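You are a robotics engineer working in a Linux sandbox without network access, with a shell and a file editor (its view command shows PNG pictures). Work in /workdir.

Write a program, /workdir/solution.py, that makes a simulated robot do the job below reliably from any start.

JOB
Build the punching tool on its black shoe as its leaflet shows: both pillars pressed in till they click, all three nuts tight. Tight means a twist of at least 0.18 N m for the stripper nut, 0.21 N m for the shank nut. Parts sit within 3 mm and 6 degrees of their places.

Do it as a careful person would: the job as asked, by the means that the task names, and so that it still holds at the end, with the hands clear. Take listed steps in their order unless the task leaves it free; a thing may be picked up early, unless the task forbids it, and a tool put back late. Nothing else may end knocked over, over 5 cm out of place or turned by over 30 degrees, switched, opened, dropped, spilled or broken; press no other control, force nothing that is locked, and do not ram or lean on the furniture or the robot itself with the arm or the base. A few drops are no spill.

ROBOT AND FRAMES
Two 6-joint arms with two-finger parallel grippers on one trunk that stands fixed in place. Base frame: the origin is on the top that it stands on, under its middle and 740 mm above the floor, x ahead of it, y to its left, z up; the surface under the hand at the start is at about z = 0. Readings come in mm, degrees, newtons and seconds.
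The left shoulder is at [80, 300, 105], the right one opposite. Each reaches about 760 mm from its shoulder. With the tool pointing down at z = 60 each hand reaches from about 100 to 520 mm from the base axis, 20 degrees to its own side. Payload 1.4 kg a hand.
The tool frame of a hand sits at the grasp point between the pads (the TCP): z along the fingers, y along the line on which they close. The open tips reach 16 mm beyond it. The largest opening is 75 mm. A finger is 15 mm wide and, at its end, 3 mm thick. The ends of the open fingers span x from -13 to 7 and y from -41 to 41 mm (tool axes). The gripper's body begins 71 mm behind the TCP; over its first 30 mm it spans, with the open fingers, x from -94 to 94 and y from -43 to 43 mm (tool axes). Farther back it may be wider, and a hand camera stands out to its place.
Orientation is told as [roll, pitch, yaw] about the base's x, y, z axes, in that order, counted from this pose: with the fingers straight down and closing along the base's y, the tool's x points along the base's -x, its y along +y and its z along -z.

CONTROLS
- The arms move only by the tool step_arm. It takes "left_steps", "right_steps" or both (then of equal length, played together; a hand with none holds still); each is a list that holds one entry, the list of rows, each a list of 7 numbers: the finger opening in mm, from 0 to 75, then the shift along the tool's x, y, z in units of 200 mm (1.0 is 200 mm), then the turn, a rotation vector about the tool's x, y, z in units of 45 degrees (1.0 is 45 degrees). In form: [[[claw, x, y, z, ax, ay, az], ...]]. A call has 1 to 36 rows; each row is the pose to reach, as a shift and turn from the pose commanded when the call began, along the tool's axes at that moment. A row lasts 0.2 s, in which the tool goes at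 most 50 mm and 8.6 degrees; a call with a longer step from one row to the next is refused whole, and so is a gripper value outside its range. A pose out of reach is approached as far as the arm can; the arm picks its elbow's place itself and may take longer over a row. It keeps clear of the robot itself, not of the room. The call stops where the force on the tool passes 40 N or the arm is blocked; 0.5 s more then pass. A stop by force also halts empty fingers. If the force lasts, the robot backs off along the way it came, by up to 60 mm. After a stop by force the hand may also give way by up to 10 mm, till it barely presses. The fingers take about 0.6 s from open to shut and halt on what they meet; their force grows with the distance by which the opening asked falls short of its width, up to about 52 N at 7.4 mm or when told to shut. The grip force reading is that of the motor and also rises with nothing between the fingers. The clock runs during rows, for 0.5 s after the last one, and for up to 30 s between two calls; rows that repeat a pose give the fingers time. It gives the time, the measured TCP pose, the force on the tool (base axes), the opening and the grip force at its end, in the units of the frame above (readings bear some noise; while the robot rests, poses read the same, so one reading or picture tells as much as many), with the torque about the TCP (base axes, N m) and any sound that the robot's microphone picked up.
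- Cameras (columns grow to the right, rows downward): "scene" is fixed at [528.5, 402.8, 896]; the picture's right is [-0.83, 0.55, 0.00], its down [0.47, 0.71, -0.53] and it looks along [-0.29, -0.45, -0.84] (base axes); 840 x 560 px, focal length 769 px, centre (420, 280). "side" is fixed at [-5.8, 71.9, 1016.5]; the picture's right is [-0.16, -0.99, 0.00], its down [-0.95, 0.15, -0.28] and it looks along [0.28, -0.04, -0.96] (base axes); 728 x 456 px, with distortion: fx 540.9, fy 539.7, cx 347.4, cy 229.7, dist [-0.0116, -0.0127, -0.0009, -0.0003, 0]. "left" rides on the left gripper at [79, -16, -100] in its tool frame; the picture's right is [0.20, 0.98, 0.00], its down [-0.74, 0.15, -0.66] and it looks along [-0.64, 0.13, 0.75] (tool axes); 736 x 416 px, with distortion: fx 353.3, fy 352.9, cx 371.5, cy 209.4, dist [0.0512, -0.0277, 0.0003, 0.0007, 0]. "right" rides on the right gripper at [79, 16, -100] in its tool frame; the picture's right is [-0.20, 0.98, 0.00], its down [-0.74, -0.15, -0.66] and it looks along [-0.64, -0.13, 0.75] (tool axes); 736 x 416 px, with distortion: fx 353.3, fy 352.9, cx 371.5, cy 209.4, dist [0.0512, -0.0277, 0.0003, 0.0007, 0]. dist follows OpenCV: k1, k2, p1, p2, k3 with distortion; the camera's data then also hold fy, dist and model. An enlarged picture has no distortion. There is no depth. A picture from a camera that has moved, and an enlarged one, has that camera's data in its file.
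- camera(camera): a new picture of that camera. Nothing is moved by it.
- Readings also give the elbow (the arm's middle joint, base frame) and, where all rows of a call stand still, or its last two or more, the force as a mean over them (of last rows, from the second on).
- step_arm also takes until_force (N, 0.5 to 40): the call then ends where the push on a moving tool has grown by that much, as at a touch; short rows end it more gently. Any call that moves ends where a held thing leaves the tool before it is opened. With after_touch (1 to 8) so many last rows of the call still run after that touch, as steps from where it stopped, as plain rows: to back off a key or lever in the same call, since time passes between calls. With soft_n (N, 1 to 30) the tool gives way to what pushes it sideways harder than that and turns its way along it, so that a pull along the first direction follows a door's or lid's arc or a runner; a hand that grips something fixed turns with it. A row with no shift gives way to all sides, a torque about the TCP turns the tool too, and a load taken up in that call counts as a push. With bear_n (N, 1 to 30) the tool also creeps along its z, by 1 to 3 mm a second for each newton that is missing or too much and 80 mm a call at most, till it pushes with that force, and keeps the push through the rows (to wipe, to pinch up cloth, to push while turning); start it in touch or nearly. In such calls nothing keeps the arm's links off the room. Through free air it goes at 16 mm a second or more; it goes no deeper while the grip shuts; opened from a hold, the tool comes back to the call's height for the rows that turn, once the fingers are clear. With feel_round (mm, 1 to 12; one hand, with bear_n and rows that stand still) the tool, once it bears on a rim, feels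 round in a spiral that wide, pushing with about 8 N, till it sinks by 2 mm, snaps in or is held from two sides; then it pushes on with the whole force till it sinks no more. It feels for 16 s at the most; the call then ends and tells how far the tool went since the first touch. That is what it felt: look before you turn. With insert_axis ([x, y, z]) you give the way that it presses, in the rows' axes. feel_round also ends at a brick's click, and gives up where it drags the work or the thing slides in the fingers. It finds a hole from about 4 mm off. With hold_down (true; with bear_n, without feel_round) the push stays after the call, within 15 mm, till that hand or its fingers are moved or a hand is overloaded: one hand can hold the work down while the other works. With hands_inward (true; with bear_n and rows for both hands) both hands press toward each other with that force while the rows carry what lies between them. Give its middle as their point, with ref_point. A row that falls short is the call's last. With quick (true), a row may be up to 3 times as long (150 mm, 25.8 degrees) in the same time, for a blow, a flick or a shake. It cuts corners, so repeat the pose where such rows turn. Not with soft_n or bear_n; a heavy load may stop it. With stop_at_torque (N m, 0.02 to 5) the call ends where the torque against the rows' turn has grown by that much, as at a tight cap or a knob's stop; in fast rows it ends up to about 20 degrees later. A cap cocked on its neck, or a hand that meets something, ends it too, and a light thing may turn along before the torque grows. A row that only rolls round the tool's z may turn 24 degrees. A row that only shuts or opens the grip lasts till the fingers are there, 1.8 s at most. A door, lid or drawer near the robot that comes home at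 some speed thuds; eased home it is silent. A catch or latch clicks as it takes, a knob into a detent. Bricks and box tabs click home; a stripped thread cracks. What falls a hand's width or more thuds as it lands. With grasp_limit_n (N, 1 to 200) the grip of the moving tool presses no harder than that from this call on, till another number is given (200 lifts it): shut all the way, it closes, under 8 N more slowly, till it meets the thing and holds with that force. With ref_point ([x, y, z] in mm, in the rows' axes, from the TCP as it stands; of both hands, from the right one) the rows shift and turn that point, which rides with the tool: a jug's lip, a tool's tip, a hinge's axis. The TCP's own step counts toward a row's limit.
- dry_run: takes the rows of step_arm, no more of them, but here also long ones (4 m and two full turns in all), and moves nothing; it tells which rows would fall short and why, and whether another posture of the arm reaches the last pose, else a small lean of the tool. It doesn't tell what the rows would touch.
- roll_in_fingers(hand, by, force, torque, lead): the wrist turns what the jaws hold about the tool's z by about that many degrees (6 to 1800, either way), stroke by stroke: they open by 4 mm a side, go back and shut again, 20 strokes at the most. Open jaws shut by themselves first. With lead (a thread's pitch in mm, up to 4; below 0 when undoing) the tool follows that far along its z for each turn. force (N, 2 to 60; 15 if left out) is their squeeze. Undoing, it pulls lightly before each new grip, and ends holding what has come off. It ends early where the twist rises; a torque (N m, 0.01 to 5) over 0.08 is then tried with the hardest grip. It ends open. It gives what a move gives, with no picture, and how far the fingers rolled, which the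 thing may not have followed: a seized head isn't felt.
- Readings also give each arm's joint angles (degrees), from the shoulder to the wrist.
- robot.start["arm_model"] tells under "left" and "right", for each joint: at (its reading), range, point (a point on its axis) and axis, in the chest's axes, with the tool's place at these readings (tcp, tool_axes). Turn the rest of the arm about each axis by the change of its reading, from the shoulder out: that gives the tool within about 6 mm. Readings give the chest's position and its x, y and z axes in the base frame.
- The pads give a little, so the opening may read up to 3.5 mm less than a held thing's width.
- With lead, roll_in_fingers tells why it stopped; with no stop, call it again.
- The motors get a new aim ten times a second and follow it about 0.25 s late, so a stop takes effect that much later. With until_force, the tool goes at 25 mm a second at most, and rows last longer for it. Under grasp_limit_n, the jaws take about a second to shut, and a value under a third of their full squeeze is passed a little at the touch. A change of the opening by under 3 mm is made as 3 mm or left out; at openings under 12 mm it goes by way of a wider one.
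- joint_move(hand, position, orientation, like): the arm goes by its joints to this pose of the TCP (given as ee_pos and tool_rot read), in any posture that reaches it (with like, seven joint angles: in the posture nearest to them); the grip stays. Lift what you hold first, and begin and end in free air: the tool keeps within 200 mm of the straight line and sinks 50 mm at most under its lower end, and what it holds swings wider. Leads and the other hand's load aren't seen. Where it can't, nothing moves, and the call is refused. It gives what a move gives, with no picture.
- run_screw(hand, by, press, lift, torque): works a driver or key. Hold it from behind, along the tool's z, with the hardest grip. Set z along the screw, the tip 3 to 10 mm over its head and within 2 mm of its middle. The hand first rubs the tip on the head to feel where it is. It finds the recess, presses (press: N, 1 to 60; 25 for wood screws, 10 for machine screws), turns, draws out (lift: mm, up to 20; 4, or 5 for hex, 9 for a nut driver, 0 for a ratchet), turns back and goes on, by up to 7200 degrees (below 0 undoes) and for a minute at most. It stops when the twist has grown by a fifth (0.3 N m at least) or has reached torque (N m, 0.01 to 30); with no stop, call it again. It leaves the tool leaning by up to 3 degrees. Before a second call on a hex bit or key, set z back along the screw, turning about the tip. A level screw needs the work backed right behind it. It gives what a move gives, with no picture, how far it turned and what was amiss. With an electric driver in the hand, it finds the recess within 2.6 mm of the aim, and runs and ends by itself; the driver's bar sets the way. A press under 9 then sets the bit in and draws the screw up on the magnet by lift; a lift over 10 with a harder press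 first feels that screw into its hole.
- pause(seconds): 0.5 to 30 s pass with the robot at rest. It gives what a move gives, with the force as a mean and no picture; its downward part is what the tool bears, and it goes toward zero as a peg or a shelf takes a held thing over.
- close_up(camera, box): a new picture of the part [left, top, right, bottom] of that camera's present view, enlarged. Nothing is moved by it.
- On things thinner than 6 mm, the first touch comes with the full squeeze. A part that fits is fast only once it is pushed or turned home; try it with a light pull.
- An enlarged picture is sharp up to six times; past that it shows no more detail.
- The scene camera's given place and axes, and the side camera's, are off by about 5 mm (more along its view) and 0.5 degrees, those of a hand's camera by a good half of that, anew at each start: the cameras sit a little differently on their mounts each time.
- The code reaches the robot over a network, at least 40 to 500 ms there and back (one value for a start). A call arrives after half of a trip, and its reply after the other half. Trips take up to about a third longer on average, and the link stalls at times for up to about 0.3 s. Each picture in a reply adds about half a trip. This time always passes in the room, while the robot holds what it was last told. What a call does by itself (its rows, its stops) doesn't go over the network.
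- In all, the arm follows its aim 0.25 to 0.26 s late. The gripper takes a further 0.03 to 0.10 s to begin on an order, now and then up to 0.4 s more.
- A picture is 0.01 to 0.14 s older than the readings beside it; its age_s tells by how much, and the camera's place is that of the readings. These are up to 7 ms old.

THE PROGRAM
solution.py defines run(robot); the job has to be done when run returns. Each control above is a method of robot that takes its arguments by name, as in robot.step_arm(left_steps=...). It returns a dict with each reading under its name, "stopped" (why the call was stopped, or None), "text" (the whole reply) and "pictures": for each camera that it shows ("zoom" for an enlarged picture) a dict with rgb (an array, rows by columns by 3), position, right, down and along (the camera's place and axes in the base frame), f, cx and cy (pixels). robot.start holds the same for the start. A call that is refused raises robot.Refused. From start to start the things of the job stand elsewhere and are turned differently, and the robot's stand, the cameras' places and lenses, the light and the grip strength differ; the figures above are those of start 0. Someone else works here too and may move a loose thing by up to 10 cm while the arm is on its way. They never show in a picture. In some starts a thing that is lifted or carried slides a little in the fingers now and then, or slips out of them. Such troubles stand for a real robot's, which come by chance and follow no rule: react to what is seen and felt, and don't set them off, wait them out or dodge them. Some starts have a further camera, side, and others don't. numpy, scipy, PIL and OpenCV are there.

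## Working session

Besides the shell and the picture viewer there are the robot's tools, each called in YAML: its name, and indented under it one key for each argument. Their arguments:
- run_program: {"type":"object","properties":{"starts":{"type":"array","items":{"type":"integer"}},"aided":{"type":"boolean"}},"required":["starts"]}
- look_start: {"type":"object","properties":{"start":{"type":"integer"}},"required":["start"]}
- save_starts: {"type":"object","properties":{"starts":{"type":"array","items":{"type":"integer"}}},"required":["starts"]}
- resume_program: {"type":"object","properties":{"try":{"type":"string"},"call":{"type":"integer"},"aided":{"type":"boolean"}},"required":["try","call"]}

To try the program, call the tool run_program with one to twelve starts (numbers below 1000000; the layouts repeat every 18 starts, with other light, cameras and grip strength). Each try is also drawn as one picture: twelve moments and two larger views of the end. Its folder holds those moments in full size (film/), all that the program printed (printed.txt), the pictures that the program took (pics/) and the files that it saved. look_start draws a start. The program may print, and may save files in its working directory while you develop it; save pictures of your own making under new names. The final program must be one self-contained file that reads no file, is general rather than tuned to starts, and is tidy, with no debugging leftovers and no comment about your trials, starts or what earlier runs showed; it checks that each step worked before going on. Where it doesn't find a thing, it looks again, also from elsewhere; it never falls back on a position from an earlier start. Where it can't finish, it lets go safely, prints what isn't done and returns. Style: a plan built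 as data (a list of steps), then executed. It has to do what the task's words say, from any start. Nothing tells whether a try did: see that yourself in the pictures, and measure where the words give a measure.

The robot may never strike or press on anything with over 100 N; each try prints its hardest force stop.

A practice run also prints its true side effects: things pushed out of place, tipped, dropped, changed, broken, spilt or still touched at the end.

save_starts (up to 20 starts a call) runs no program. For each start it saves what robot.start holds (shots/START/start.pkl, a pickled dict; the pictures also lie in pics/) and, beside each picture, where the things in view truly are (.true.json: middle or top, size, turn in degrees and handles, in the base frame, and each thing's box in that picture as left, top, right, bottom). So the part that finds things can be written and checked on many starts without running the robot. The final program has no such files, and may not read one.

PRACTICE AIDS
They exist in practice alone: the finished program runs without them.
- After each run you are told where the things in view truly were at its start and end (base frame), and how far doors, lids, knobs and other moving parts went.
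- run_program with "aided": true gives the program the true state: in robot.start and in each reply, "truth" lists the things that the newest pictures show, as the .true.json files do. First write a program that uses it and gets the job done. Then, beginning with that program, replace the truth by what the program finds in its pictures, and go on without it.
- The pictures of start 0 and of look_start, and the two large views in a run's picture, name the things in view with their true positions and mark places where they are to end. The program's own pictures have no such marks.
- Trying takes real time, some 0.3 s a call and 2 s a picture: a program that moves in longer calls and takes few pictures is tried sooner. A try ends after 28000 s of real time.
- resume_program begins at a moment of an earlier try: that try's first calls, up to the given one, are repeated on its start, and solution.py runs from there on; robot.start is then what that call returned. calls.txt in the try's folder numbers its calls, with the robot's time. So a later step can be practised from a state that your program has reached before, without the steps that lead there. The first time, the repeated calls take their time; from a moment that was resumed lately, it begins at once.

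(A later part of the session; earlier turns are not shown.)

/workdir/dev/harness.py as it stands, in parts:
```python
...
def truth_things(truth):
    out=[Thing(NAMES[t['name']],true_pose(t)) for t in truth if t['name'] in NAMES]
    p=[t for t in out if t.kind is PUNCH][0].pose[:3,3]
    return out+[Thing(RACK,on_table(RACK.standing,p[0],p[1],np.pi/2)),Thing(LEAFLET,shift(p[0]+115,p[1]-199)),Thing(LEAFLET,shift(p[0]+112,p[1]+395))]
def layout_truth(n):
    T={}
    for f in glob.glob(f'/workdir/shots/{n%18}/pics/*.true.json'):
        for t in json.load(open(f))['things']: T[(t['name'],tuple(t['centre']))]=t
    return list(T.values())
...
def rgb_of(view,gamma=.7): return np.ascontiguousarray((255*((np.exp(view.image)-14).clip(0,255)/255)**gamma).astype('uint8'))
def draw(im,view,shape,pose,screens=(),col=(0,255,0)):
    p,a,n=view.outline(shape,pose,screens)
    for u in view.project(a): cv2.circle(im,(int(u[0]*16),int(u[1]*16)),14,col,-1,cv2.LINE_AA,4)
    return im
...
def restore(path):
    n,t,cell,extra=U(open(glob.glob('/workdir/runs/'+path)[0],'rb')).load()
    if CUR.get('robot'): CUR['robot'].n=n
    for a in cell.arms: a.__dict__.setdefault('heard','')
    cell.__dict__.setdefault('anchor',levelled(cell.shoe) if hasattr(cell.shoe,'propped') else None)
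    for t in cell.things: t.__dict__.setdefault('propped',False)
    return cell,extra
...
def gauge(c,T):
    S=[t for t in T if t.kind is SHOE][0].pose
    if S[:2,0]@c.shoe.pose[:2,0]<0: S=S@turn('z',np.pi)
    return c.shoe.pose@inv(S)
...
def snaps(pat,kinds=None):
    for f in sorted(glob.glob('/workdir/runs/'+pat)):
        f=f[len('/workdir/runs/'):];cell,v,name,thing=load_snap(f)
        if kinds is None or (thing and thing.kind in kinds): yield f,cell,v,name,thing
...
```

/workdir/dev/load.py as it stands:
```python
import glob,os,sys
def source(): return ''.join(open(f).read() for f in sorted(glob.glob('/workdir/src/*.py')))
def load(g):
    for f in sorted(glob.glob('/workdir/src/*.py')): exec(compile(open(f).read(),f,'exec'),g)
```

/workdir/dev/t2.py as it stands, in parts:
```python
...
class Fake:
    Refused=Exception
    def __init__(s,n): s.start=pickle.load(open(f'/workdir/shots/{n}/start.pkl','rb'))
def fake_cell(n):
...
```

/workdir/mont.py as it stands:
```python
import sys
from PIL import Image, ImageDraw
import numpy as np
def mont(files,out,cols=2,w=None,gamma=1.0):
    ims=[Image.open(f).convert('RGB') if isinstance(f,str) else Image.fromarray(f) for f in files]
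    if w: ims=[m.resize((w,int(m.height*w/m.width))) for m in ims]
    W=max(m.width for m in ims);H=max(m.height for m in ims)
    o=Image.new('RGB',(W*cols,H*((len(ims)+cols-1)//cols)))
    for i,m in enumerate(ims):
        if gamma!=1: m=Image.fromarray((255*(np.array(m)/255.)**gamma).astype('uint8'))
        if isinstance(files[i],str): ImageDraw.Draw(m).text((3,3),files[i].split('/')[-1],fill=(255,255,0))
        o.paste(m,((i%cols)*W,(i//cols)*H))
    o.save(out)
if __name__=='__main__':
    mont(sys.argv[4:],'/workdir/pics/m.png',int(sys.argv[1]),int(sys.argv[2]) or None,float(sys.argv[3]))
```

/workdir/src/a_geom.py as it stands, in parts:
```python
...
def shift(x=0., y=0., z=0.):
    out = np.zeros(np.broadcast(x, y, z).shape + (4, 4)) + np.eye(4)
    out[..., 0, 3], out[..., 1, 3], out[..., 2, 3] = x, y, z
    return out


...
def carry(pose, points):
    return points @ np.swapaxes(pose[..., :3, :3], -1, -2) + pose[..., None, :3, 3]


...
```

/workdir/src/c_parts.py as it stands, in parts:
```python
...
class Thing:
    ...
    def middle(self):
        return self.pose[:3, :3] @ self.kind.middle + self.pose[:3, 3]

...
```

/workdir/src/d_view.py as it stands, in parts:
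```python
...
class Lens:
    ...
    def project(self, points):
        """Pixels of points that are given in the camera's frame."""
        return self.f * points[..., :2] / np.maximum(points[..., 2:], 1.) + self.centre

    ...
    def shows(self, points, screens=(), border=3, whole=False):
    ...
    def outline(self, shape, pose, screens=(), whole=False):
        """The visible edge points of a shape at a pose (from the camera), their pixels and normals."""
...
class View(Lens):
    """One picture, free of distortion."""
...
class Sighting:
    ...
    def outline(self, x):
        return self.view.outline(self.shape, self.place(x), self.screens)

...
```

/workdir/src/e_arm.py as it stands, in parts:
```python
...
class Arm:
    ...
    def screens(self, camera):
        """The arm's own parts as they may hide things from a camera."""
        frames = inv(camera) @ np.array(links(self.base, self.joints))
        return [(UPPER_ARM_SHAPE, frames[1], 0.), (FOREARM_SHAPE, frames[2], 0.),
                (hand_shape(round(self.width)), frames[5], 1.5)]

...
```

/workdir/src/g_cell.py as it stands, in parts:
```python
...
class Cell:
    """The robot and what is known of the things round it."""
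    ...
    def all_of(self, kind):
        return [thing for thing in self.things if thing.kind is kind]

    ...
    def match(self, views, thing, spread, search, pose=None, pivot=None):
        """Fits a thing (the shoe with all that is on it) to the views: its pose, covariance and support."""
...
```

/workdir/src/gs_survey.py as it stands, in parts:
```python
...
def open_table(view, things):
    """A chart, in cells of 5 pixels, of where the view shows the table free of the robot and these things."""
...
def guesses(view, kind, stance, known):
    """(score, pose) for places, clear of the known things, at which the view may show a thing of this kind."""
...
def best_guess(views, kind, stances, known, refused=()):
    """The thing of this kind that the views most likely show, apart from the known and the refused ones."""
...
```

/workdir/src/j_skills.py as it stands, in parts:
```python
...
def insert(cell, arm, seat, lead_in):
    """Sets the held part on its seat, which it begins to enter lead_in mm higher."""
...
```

View /workdir/pics/m.png

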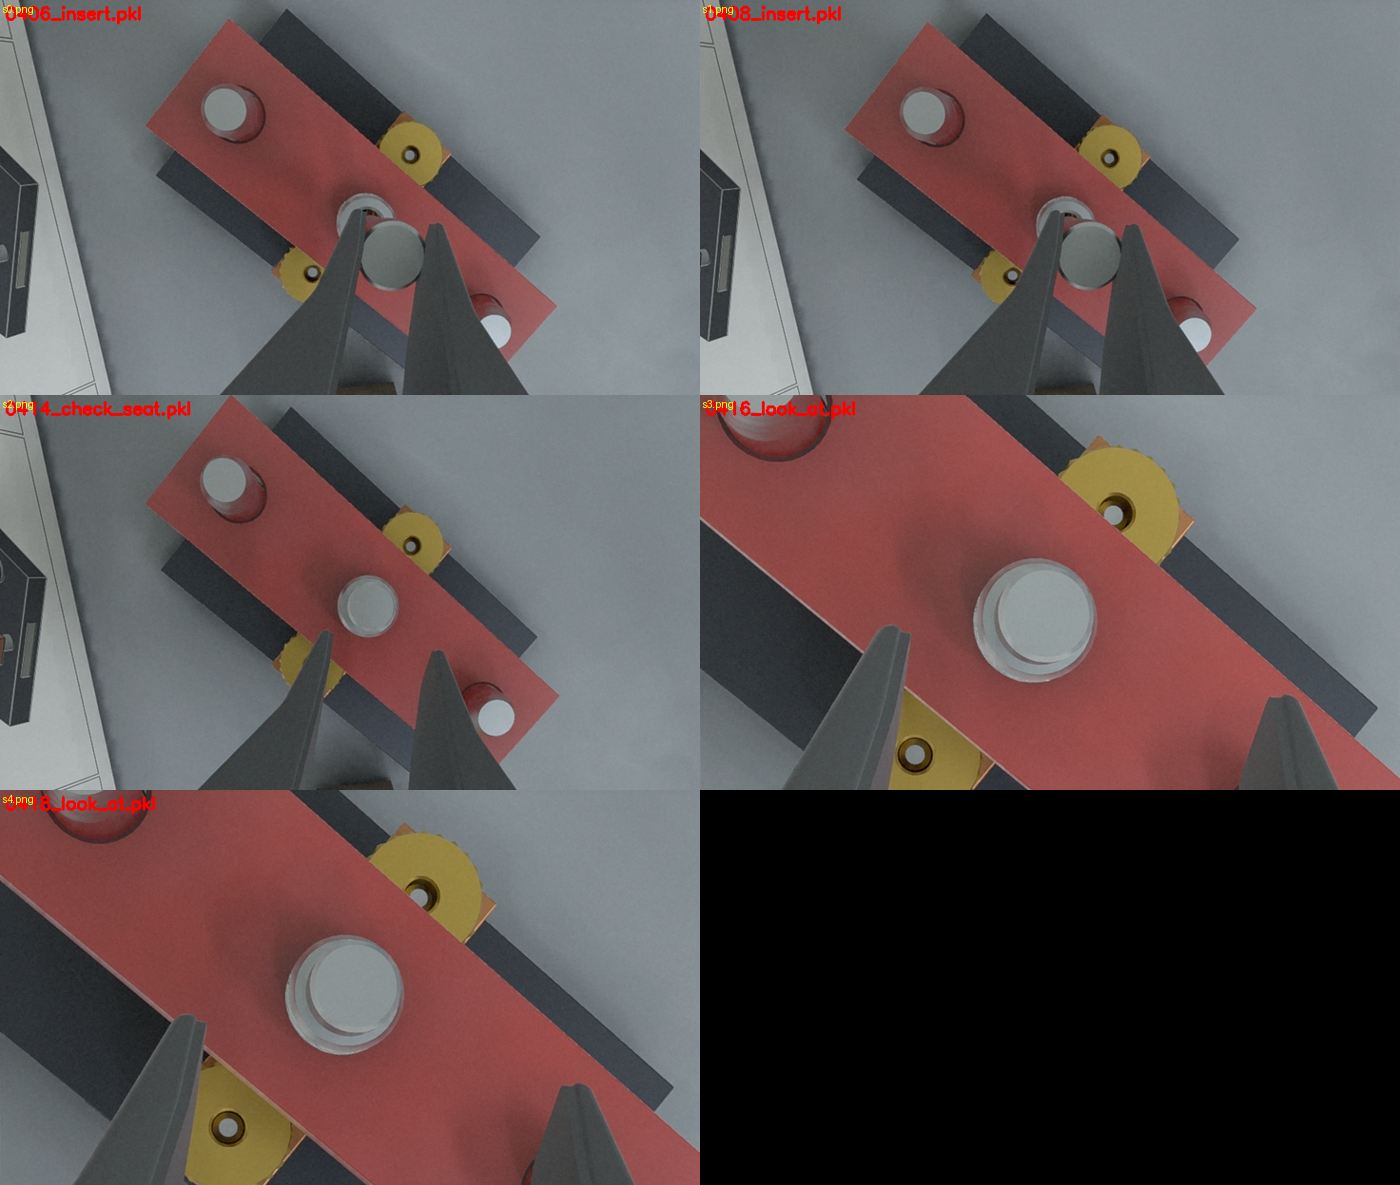

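```bash
cd /workdir; grep -E "LOOK|>>|STEP" runs/027_start22/log.txt | head -50 | cut -c1-160; ls runs/027_start22/snaps | tr '\n' ' ' | cut -c1-2500; python - <<'E'
import sys;sys.path.insert(0,'/workdir/dev')
from harness import *
for t in truth_things(layout_truth(22)): print(t.kind.name,t.middle)
E
```

```text
STEP 0 find the shoe
STEP 1 find the parts
LOOK shank nut [ 375.  -435.    14.5] [ 1.28 -0.04 -0.38] True False
LOOK punch plate [ 167.89 -414.45   13.  ] [  4.03 -10.84   0.58] True False
LOOK stripper bar [ 267.5 -320.     5. ] [-2.14 -0.49 -0.83] True False
LOOK stripper nut [ 422.5  -227.5     9.15] [ 1.68 -0.01 -0.41] True False
LOOK spring [ 212.5 -190.    22. ] [ 0.69  0.83 -0.31] True False
LOOK stripper nut [ 415.   -160.      9.15] [ 0.07  0.64 -0.41] True False
LOOK pillar [425.07 -34.92  10.92] [ 3.73  6.84 -0.01] True False
LOOK rack [397.87  40.88  17.  ] [1.18 3.52 0.5 ] True False
LOOK punch [397.87  40.88  36.5 ] [1.25 5.1  0.33] True False
LOOK pillar [247.49  52.61  10.92] [-2.17  7.11  0.25] True False
LOOK die [340.  157.5  11. ] [-2.26 -1.02  0.19] True False
>> ! 1 153 the spring is not found find_parts
>> ! 1 183 the right arm was stopped on its way (None) find_parts/scan/travel
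>> ! 1 250 the left arm was stopped on its way (None) find_parts/scan/travel
>> ! 1 254 the left arm was stopped on its way (None) recover/clear_hands/park/travel
>> ! 1 258 the left arm was stopped on its way (None) recover/clear_hands/park/travel
>> GAVE UP at 1 find the parts
0001_calibrate_mount.pkl 0003_calibrate_mount.pkl 0005_<lambda>.pkl 0006_<lambda>.pkl 0007_<lambda>.pkl 0008_<lambda>.pkl 0010_calibrate.pkl 0012_calibrate.pkl 0014_calibrate.pkl 0016_calibrate.pkl 0018_calibrate.pkl 0020_calibrate.pkl 0022_calibrate.pkl 0025_calibrate.pkl 0027_calibrate.pkl 0029_calibrate.pkl 0031_calibrate.pkl 0033_calibrate.pkl 0035_calibrate.pkl 0037_calibrate.pkl 0040_scan.pkl 0042_scan.pkl 0044_scan.pkl 0046_scan.pkl 0048_scan.pkl 0050_scan.pkl 0053_scan.pkl 0055_scan.pkl 0057_scan.pkl 0059_scan.pkl 0061_scan.pkl 0063_scan.pkl 0065_scan.pkl 0067_scan.pkl 0069_look_at.pkl 0071_look_at.pkl 0073_look_at.pkl 0075_look_at.pkl 0077_look_at.pkl 0079_look_at.pkl 0081_look_at.pkl 0084_look_at.pkl 0086_look_at.pkl 0088_look_at.pkl 0090_look_at.pkl 0092_scan.pkl 0094_scan.pkl 0096_scan.pkl 0098_scan.pkl 0100_scan.pkl 0102_scan.pkl 0105_scan.pkl 0107_scan.pkl 0109_scan.pkl 0111_scan.pkl 0113_scan.pkl 0115_scan.pkl 0117_scan.pkl 0119_scan.pkl 0121_scan.pkl 0123_scan.pkl 0126_scan.pkl 0128_scan.pkl 0130_scan.pkl 0132_scan.pkl 0134_scan.pkl 0136_scan.pkl 0139_scan.pkl 0141_scan.pkl 0143_scan.pkl 0145_scan.pkl 0147_scan.pkl 0149_scan.pkl 0151_scan.pkl 0153_scan.pkl 0158_scan.pkl 0160_scan.pkl 0162_scan.pkl 0164_scan.pkl 0166_scan.pkl 0168_scan.pkl 0171_scan.pkl 0173_scan.pkl 0175_scan.pkl 0177_scan.pkl 0179_scan.pkl 0181_scan.pkl 0188_scan.pkl 0190_scan.pkl 0192_scan.pkl 0194_scan.pkl 0196_scan.pkl 0198_scan.pkl 0201_scan.pkl 0203_scan.pkl 0205_scan.pkl 0207_scan.pkl 0209_scan.pkl 0211_scan.pkl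 0213_scan.pkl 0216_scan.pkl 0218_scan.pkl 0220_scan.pkl 0222_scan.pkl 0224_scan.pkl 0226_scan.pkl 0229_scan.pkl 0231_scan.pkl 0233_scan.pkl 0235_scan.pkl 0237_scan.pkl 0239_scan.pkl 0241_scan.pkl 0243_scan.pkl 0246_scan.pkl 0248_scan.pkl 
shoe [ 324.  -172.    27.5]
spring [473.  90.  22.]
spring [ 215. -190.   22.]
die [341. 153.  11.]
stripper bar [ 270. -318.    5.]
punch plate [ 176. -421.   13.]
punch [400.   45.   36.5]
pillar [431.   -28.    10.92]
stripper nut [ 417.   -160.      9.15]
pillar [249.    60.    10.92]
stripper nut [ 425.   -227.      9.15]
shank nut [ 378.  -431.    14.5]
rack [400.  45.  17.]
leaflet [ 611.5 -154.   132.5]
leaflet [608.5 440.  132.5]
```

View /workdir/shots/4/pics/000_scene.png

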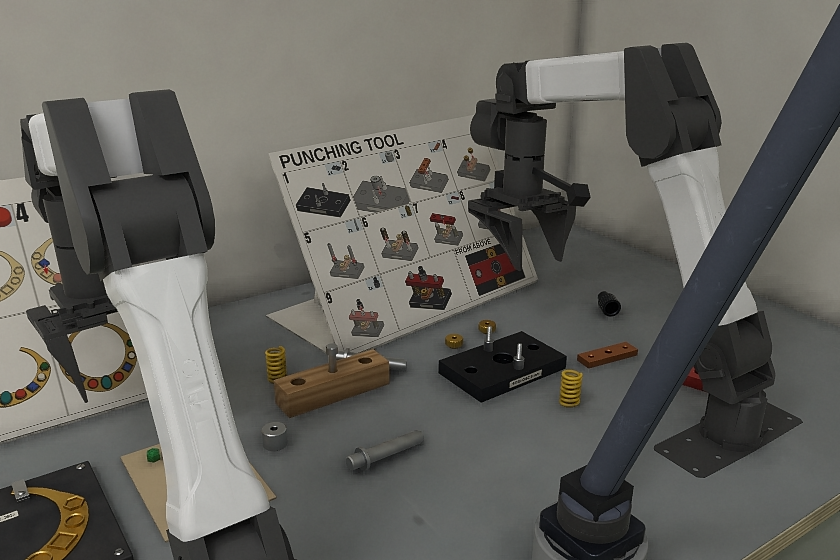

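```bash
cd /workdir; cat > /tmp/a.py <<'E'
import sys;sys.path.insert(0,'/workdir/dev')
from harness import *
cell,_=restore('027_start22/ck/0153_trouble.pkl')
print([(t.kind.name,t.middle) for t in cell.things if t.kind in(LEAFLET,RACK)],cell.fences[BACKDROP][:3,3],cell.fences[BACKDROP][:2,0])
known=cell.things+[Thing(BACKDROP,cell.fences[BACKDROP])]
T=truth_things(layout_truth(22));Gg=gauge(cell,T);sp=[Thing(SPRING,Gg@t.pose) for t in T if t.kind is SPRING][0];print(sp.middle)
ims=[]
for f,c,v,name,thing in snaps('027_start22/snaps/00[4-69]*scan*'):
    a=carry(inv(v.pose),sp.middle[None])
    if v.shows(a)[0]:
        g=sorted(guesses(v,SPRING,SPRING.standing,known),key=lambda g:-g[0])[:2]
        print(f,v.project(a),a[0,2],[(round(float(s),2),p[:2,3]) for s,p in g])
        im=rgb_of(v);draw(im,v,SPRING.shape,inv(v.pose)@sp.pose);fr=open_table(v,known)[1:-1,1:-1];m=cv2.resize(fr.astype('uint8'),None,fx=5,fy=5,interpolation=0)[:im.shape[0],:im.shape[1]]
        im[:m.shape[0],:m.shape[1],2][m==0]=255;ims.append(im)
mont(ims,'/workdir/pics/m.png',2,736)
E
OMP_NUM_THREADS=1 python /tmp/a.py
```

```text
[('leaflet', array([ 584.98, -194.19,  132.5 ])), ('rack', array([399.05,  44.4 ,  17.5 ]))] [ 489.42 -207.64    0.  ] [0.99 0.14]
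[469.37  90.58  22.  ]
027_start22/snaps/0040_scan.pkl [[320.11 211.85]] 418.306515403363 [(0.02, array([ 407.5, -130. ]))]
027_start22/snaps/0042_scan.pkl [[183.87 126.23]] 371.6452667403805 []
027_start22/snaps/0050_scan.pkl [[282.19 121.32]] 405.3782764142873 []
027_start22/snaps/0055_scan.pkl [[166.46 193.36]] 431.4605621006416 [(0.01, array([ 405. , -177.5])), (0.0, array([ 412.5, -242.5]))]
027_start22/snaps/0057_scan.pkl [[316.54 239.19]] 588.6247710920584 [(0.01, array([ 395. , -182.5])), (0.01, array([ 400., -245.]))]
027_start22/snaps/0092_scan.pkl [[307.82 165.46]] 434.08397580061376 []
027_start22/snaps/0096_scan.pkl [[ 31.16 310.47]] 328.72153008999794 [(0.0, array([ 420. , -152.5]))]
```

View /workdir/pics/m.png

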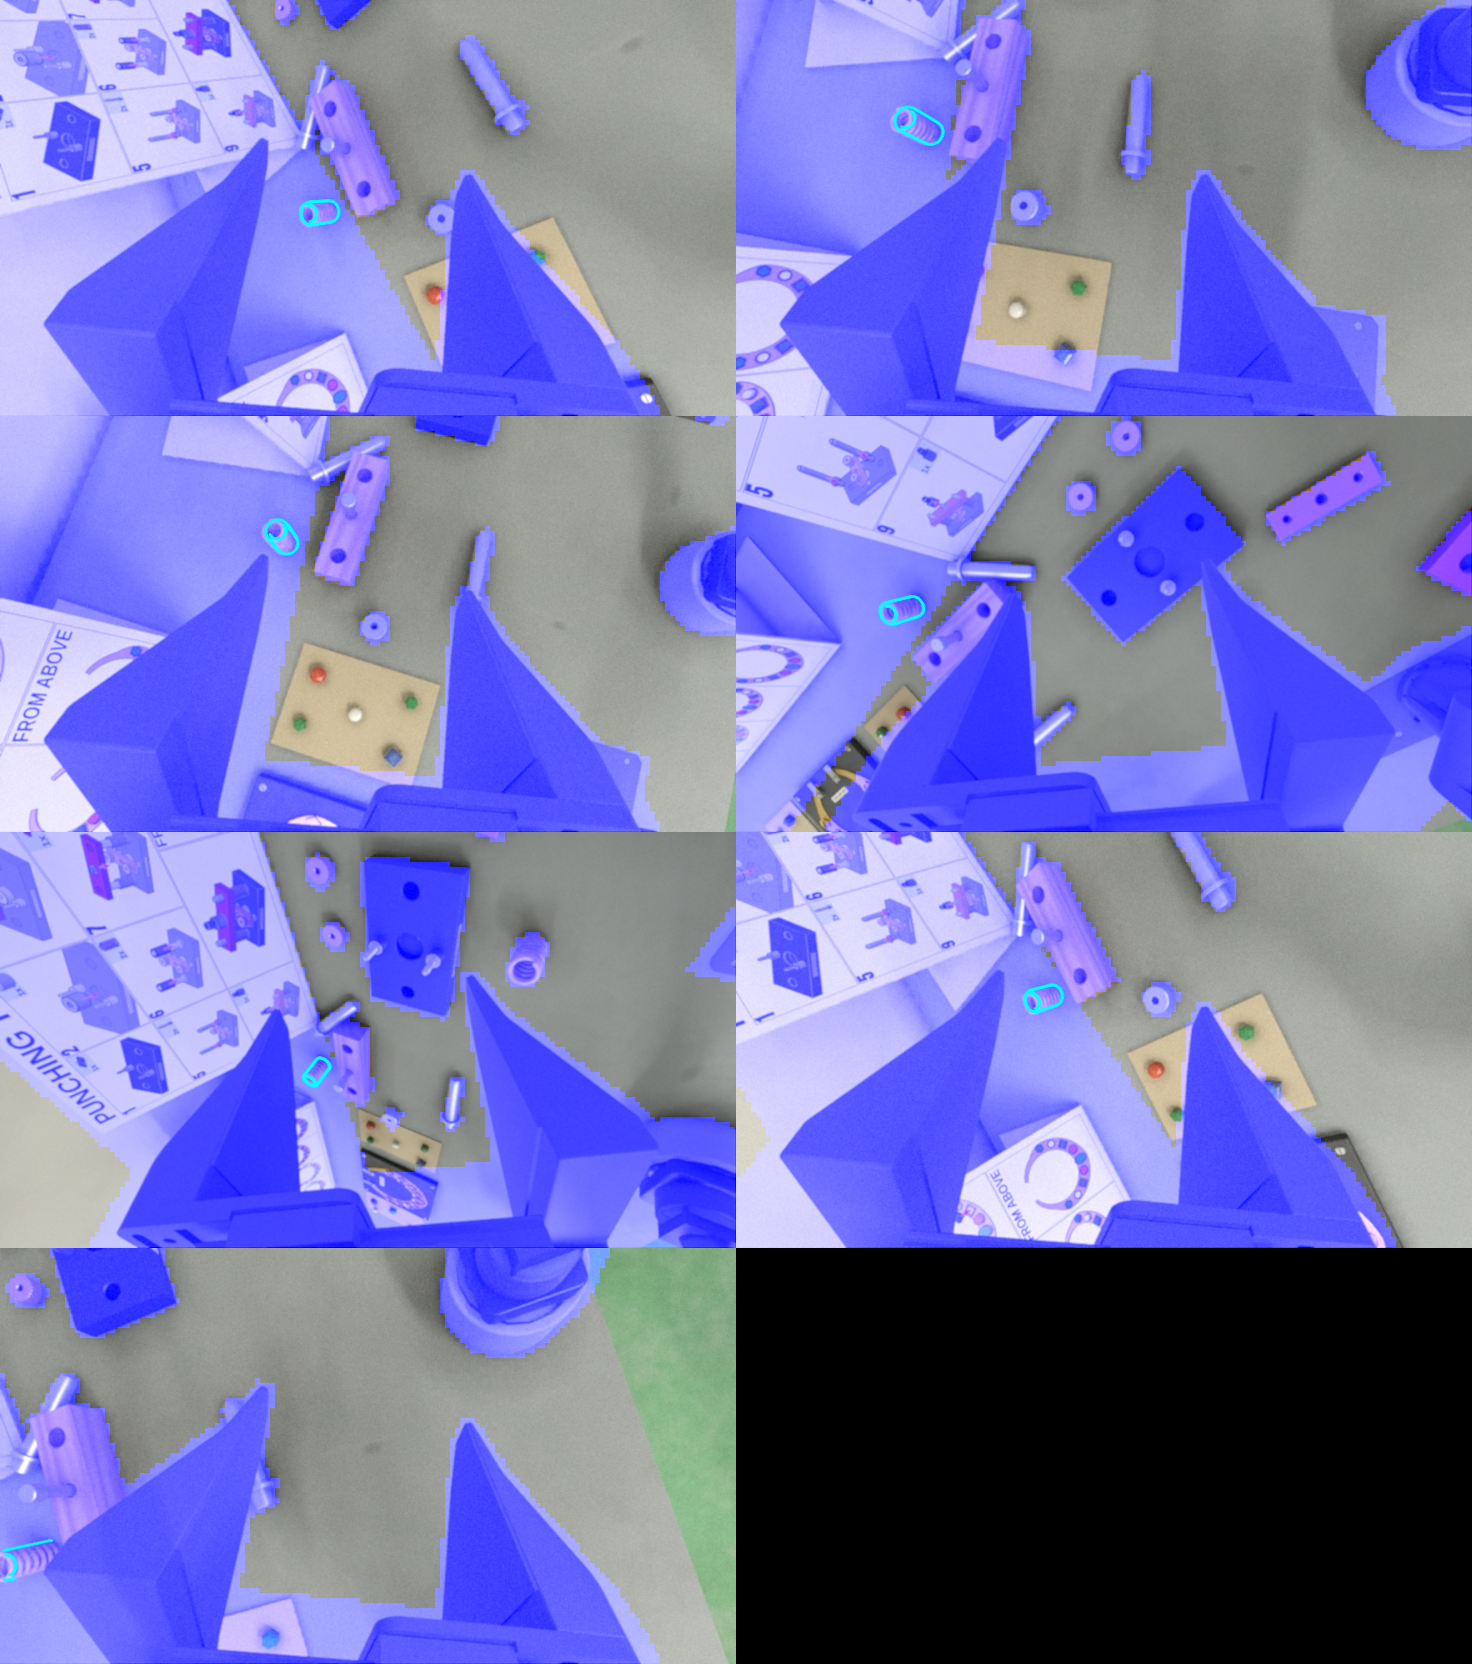

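```bash
cd /workdir; cat > /tmp/a.py <<'E'
import sys;sys.path.insert(0,'/workdir/dev')
from harness import *
ims=[]
for n in range(18):
    st=pickle.load(open(f'/workdir/shots/{n}/start.pkl','rb'))
    for cam in ['scene']:
        im=st['pictures'][cam]['rgb'].copy();cv2.putText(im,str(n),(10,40),0,1.2,(255,0,0),3);ims.append(im)
mont(ims,'/workdir/pics/m.png',4,480)
E
OMP_NUM_THREADS=1 python /tmp/a.py
```

```text
(no output)
```

View /workdir/pics/m.png

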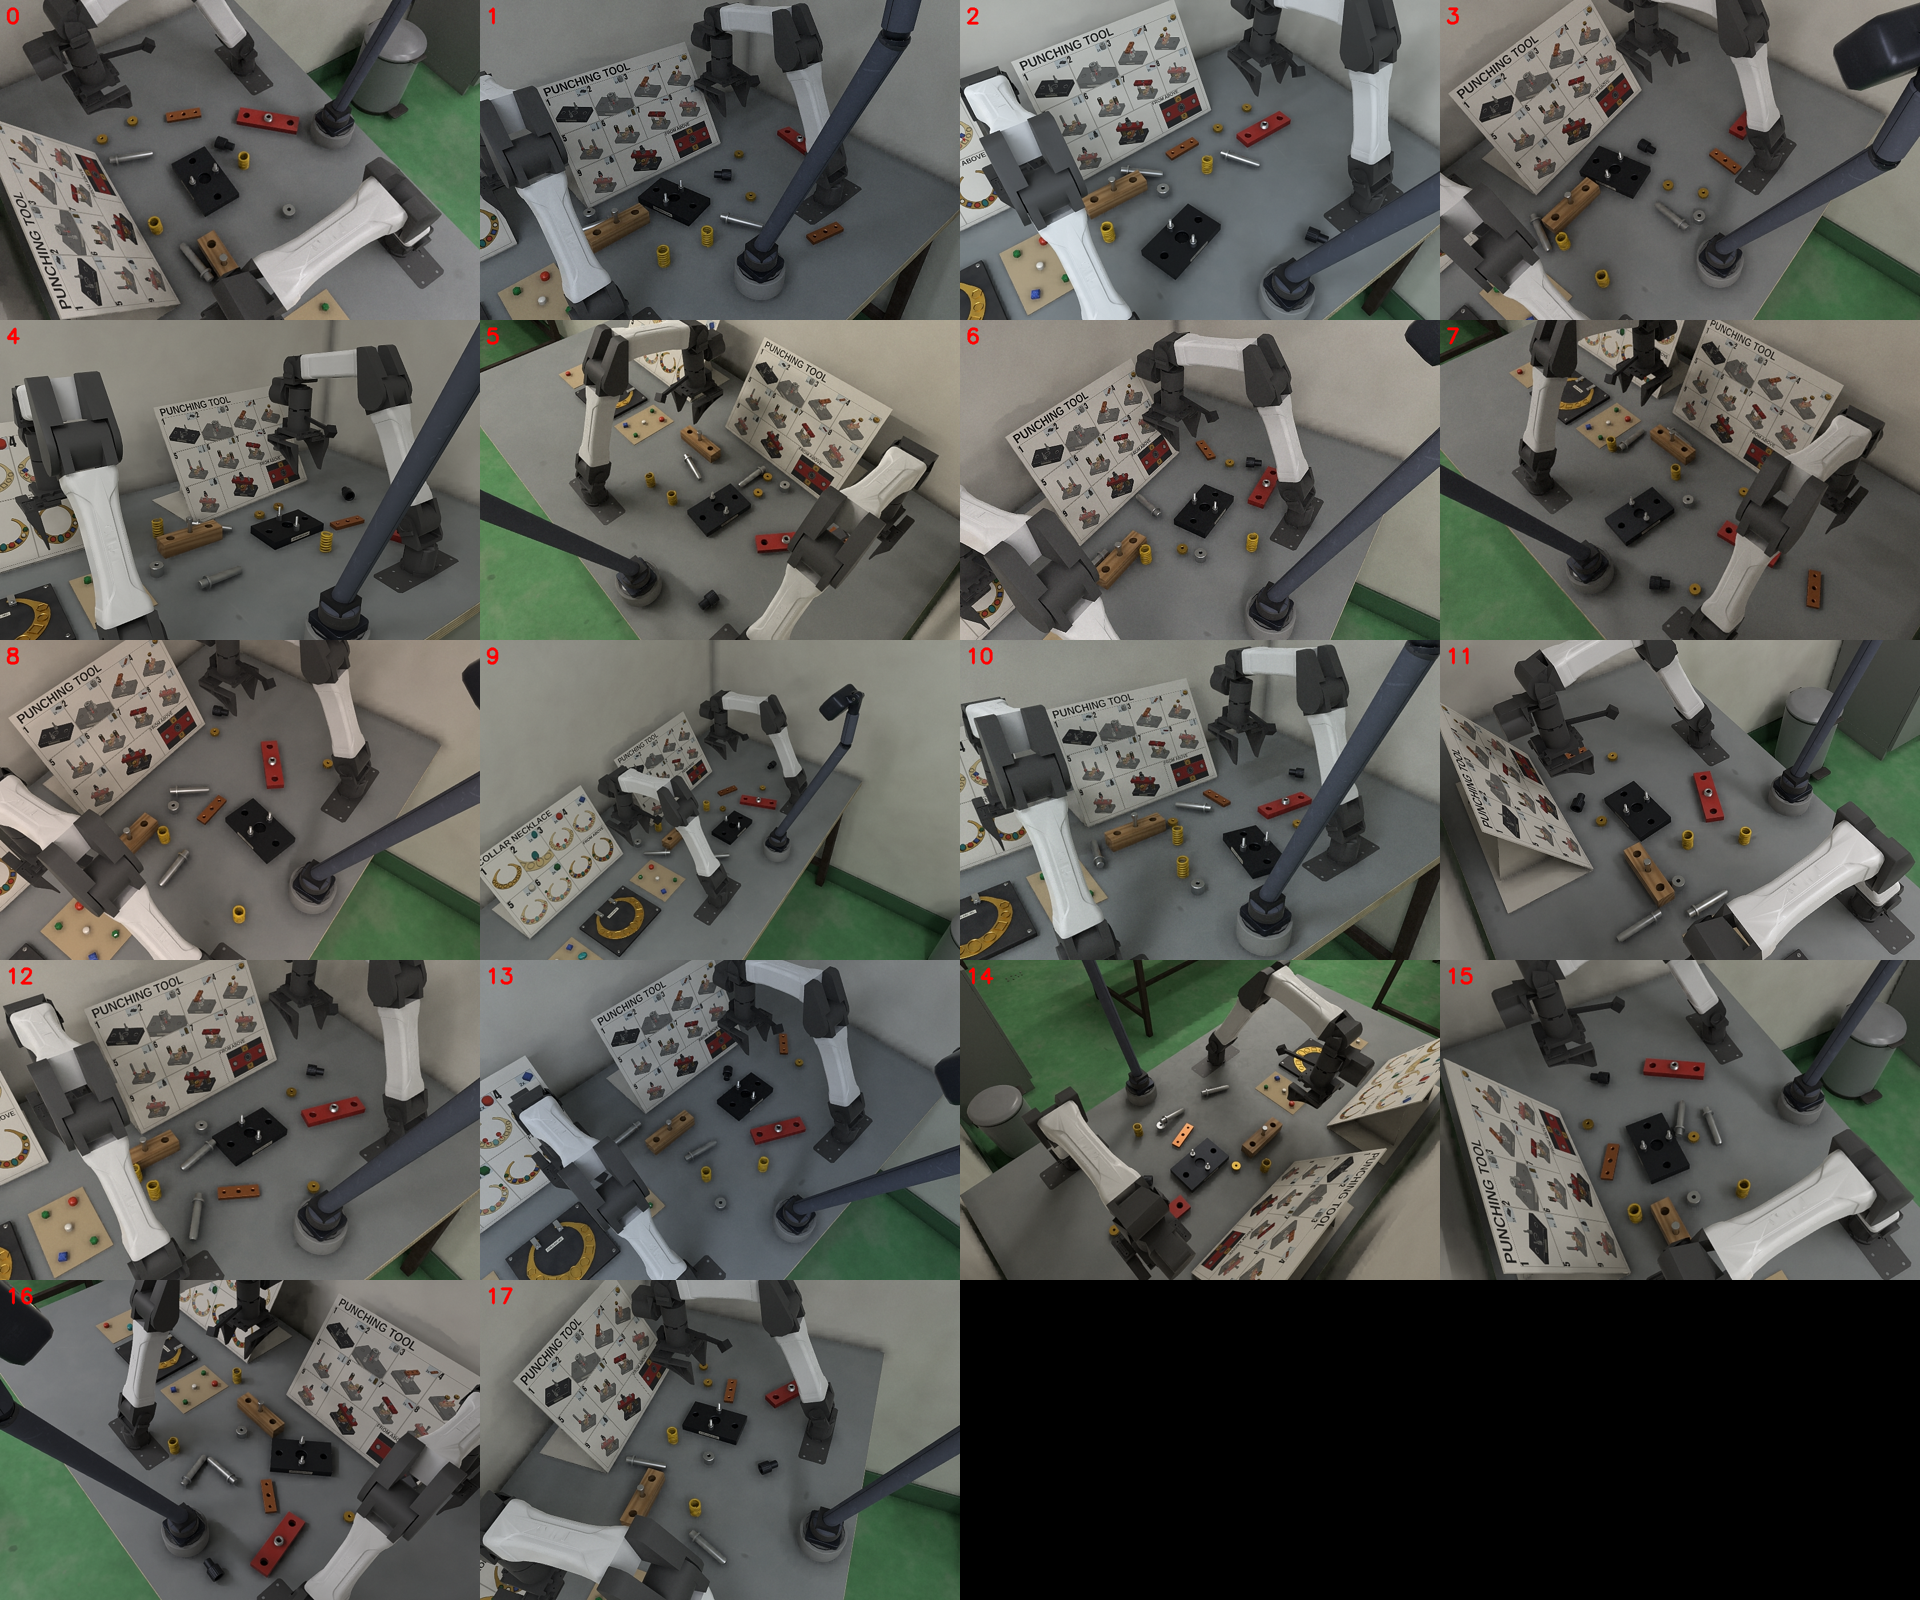

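```bash
cd /workdir; ls -d runs/0[12]*_start* | tr '\n' ' '; echo; for d in runs/02[3-7]*; do echo $d $(ls $d/ck 2>/dev/null | head -3 | tr '\n' ' ') $(ls $d/snaps 2>/dev/null| grep -c scan); done
```

```text
runs/010_start0 runs/011_start0 runs/012_start0 runs/013_start0 runs/014_start0 runs/015_start0 runs/016_start0 runs/017_start0 runs/018_start0 runs/019_start0 runs/020_start0 runs/021_start0 runs/022_start0 runs/023_start0 runs/024_start19 runs/024_start21 runs/024_start27 runs/024_start32 runs/025_start18 runs/025_start19 runs/025_start22 runs/025_start27 runs/025_start32 runs/025_start34 runs/026_start19 runs/026_start27 runs/026_start32 runs/026_start34 runs/027_start18 runs/027_start19 runs/027_start22 runs/027_start27 runs/027_start32 runs/027_start34 runs/028_start19 runs/028_start27 
runs/023_start0 0456_end.pkl 0
runs/024_start19 0081_scan.pkl 0
runs/024_start21 0083_scan.pkl 0
runs/024_start27 0087_scan.pkl 0
runs/024_start32 0083_scan.pkl 0
runs/025_start18 0038_bear.pkl 0102_found.pkl 0
runs/025_start19 0
runs/025_start22 0038_bear.pkl 0100_found.pkl 0
runs/025_start27 0038_bear.pkl 0
runs/025_start32 0038_bear.pkl 0098_found.pkl 0
runs/025_start34 0038_bear.pkl 0
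runs/026_start19 0022_trouble.pkl 0
runs/026_start27 0038_bear.pkl 0092_found.pkl 14
runs/026_start32 0038_bear.pkl 0089_trouble.pkl 17
runs/026_start34 0038_bear.pkl 0096_found.pkl 15
runs/027_start18 0038_s01.pkl 0094_s02.pkl 0110_s03.pkl 15
runs/027_start19 0038_s01.pkl 0042_trouble.pkl 0103_s02.pkl 17
runs/027_start22 0038_s01.pkl 0153_trouble.pkl 0183_trouble.pkl 85
runs/027_start27 0038_s01.pkl 0094_s02.pkl 0110_s03.pkl 15
runs/027_start32 0038_s01.pkl 0096_s02.pkl 0140_s03.pkl 19
runs/027_start34 0038_s01.pkl 0094_s02.pkl 0112_s03.pkl 14
```

```bash
cd /workdir; cat > /tmp/a.py <<'E'
import sys;sys.path.insert(0,'/workdir/dev')
from harness import *
ims=[]
for s,ck in ((18,'*s02'),(19,'*s02'),(22,'0153*'),(27,'*s02'),(32,'*s02'),(34,'*s02')):
    cell,_=restore(f'027_start{s}/ck/{ck}.pkl');L=cell.all_of(LEAFLET)[0]
    views=[v for f,c,v,name,thing in snaps(f'027_start{s}/snaps/00[3-6]*scan*')]
    t0=time.time()
    found=[g for v in views for g in guesses(v,LEAFLET,LEAFLET.standing,[L])]
    found.sort(key=lambda g:-g[0])
    print(s,L.pose[:2,3],round(np.degrees(np.arctan2(L.pose[1,0],L.pose[0,0])),1),'rack',cell.all_of(RACK)[0].pose[:2,3],[(round(float(a),2),p[:2,3]) for a,p in found[:3]],time.time()-t0)
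    r=cell.all_of(RACK)[0].pose[:2,3];N=Thing(LEAFLET,shift(r[0]+112,r[1]+395))
    p,C,sup=cell.match(views,N,[25,25,7,1e-3,1e-3,.05],0);print('   nb',p[:3,3],p[:2,3]-r,round(np.degrees(np.arctan2(p[1,0],p[0,0])),1),sup)
    vs=sorted(views,key=lambda v:-len(v.outline(LEAFLET.shape,inv(v.pose)@p)[0]))[:2]
    for v in vs: ims.append(draw(rgb_of(v),v,LEAFLET.shape,inv(v.pose)@p))
mont(ims,'/workdir/pics/m.png',3,600)
E
OMP_NUM_THREADS=1 python /tmp/a.py
```

```text
18 [517.34 -51.34] 0.4 rack [401.18 144.37] [(0.14, array([ 438.4, -352.4])), (0.13, array([ 449.5, -407.9])), (0.12, array([ 471.7, -374.6]))] 1.3939588069915771
   nb [516.8  543.92   2.97] [115.62 399.54] -0.2 0.653377610884729
19 [409.99 -53.14] -0.3 rack [298.35 143.82] [(0.14, array([371.8, 313.6])), (0.13, array([ 394. , -485.6])), (0.11, array([ 238.6, -274.7]))] 1.0472986698150635
   nb [413.15 538.85   6.29] [114.81 395.03] -0.4 0.8309143360923318
22 [ 489.42 -207.64] 8.0 rack [399.16  44.35] [(0.15, array([271.9,  91.6])), (0.14, array([371.8, 102.7])), (0.14, array([271.9,  58.3]))] 1.3209059238433838
   nb [509.9  443.08   3.04] [110.75 398.73] 0.1 0.6231690473499752
27 [470.1  -54.75] 0.8 rack [346.09 151.87] [(0.23, array([ 271.9, -341.3])), (0.15, array([ 283., -419.])), (0.13, array([205.3,  58.3]))] 1.3341343402862549
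   nb [455.24 547.72  -0.36] [109.15 395.85] 0.4 0.8992021619726759
32 [521.31 -48.2 ] 0.4 rack [401.73 147.83] [(0.18, array([  94.3, -185.9])), (0.16, array([  72.1, -174.8])), (0.14, array([  94.3, -230.3]))] 1.2921035289764404
   nb [518.69 544.69   1.07] [116.96 396.86] -0.5 0.8628393934484113
34 [474.25 -53.21] -0.4 rack [355.29 145.82] [(0.17, array([ 427.3, -474.5])), (0.17, array([ 438.4, -474.5])), (0.16, array([ 460.6, -485.6]))] 1.3381247520446777
   nb [472.21 537.98  10.15] [116.92 392.16] -0.5 0.7647000899314881/workdir/src/gs_survey.py:85: RuntimeWarning: Mean of empty slice.
  inner = coloured[cells_of(.6 * pixels + .4 * pixels.mean(1, keepdims=True), 1, coloured)]
numpy/_core/_methods.py:136: RuntimeWarning: invalid value encountered in divide
  ret = um.true_divide(
/workdir/src/gs_survey.py:87: RuntimeWarning: invalid value encountered in divide
  score = (edges * shown).sum(1) * (inner * shown).sum(1) / (.25 + .75 * shown).sum(1) ** 2
```

View /workdir/pics/m.png

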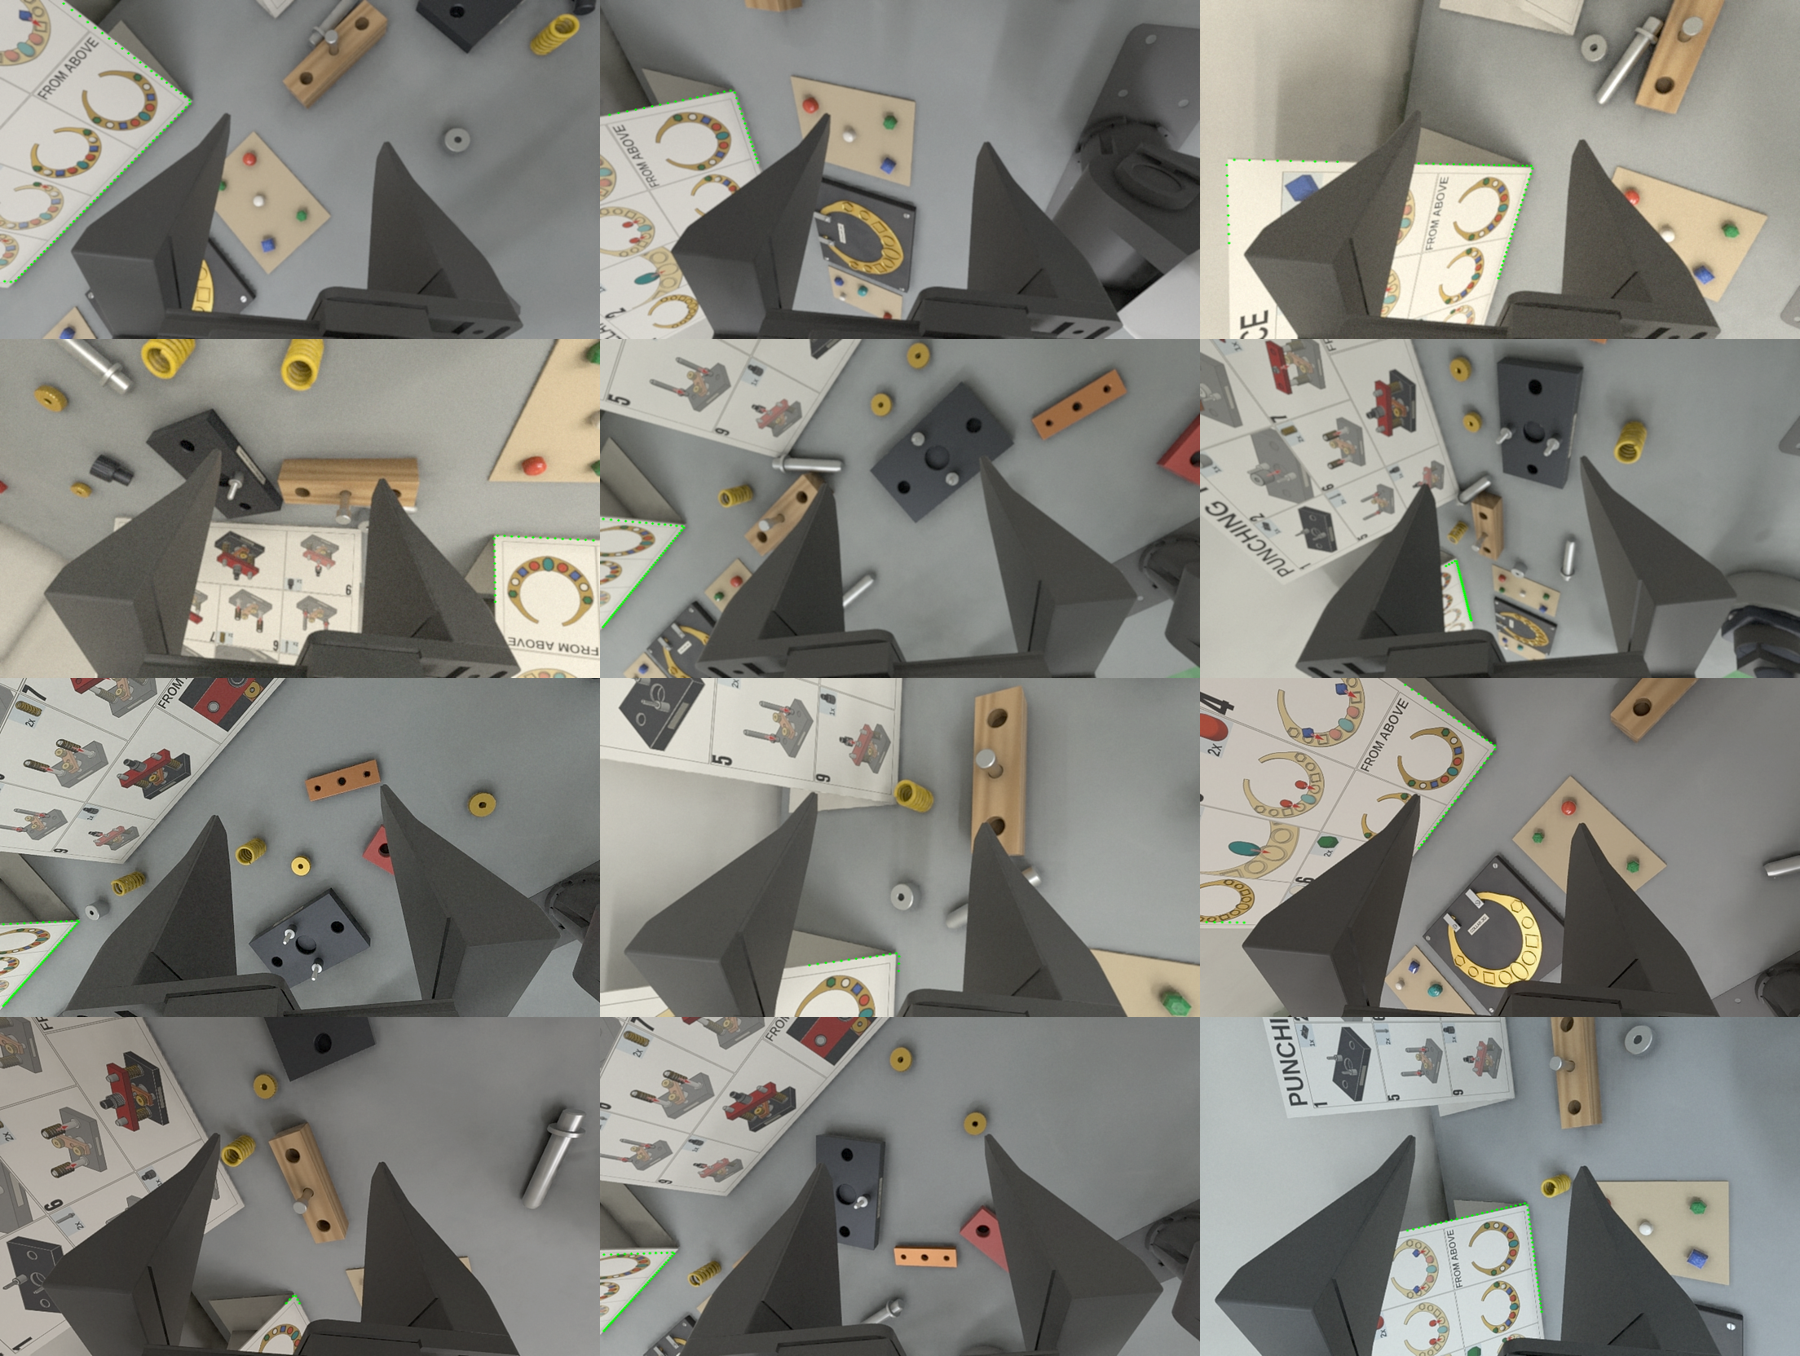

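```bash
cd /workdir; cat > /tmp/a.py <<'E'
import sys;sys.path.insert(0,'/workdir/dev')
from harness import *
for n in range(18):
    st=pickle.load(open(f'/workdir/shots/{n}/start.pkl','rb'))
    class R: start=st
    cell=Cell(R)
    views=[View(st['pictures'][c.name]) for c in cell.cameras]
    for v in views: v.screens=[s for a in cell.arms for s in a.screens(v.pose)]
    L=best_guess(views,LEAFLET,LEAFLET.stances,cell.things)
    p,C,sup=cell.match(views,L,[25,25,3,1e-3,1e-3,.05],0)
    T=truth_things(layout_truth(n));r=[t for t in T if t.kind is RACK][0].pose[:2,3]
    far=[(t.kind.name,t.middle[:2]) for t in T if t.kind.grips and t.middle[0]>p[0,3]-50]
    print(n,len(views),np.rint(p[:2,3]),round(np.degrees(np.arctan2(p[1,0],p[0,0]))),round(sup,2),'rel rack',np.rint(p[:2,3]-r),'nb',r+[113,396],far)
E
OMP_NUM_THREADS=1 python /tmp/a.py 2>&1 | cut -c1-230
```

```text
0 2 [528. -53.] 2 0.34 rel rack [ 128. -198.] nb [513. 541.] [('stripper nut', array([ 479., -284.]))]
1 2 [416. -47.] 2 0.56 rel rack [ 116. -192.] nb [413. 541.] [('die', array([382., 171.]))]
2 2 [504.   1.] 4 0.93 rel rack [ 104. -144.] nb [513. 541.] [('stripper nut', array([ 462., -291.]))]
3 2 [462. -84.] 3 0.72 rel rack [ 112. -179.] nb [463. 491.] []
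4 2 [ 491. -195.] 8 0.49 rel rack [  91. -240.] nb [513. 441.] [('spring', array([473.,  90.]))]
5 2 [516.  47.] 2 0.38 rel rack [ 116. -198.] nb [513. 641.] [('die', array([469., -41.]))]
6 2 [ 473. -151.] -3 0.38 rel rack [ 123. -196.] nb [463. 441.] []
7 2 [515.  28.] 2 0.5 rel rack [ 115. -117.] nb [513. 541.] []
8 2 [515. -53.] -2 0.76 rel rack [ 115. -198.] nb [513. 541.] [('shank nut', array([ 492., -318.]))]
9 2 [476. -49.] 0 0.69 rel rack [ 126. -194.] nb [463. 541.] [('spring', array([437., 158.])), ('die', array([449., 264.]))]
10 2 [521. -96.] 2 0.76 rel rack [ 121. -141.] nb [513. 441.] []
11 2 [ 493. -300.] -2 0.49 rel rack [  93. -295.] nb [513. 391.] [('pillar', array([473.,  82.]))]
12 2 [425. -32.] 4 0.69 rel rack [  75. -227.] nb [463. 591.] []
13 2 [ 507. -157.] 0 0.77 rel rack [ 107. -202.] nb [513. 441.] [('pillar', array([486., 134.]))]
14 2 [537. -41.] -3 0.4 rel rack [ 137. -186.] nb [513. 541.] []
15 2 [504. -75.] 2 0.47 rel rack [ 104. -220.] nb [513. 541.] [('stripper nut', array([ 459., -182.]))]
16 2 [469. -53.] 1 0.35 rel rack [ 119. -198.] nb [463. 541.] []
17 2 [ 519. -207.] 1 0.7 rel rack [ 119. -252.] nb [513. 441.] []
```

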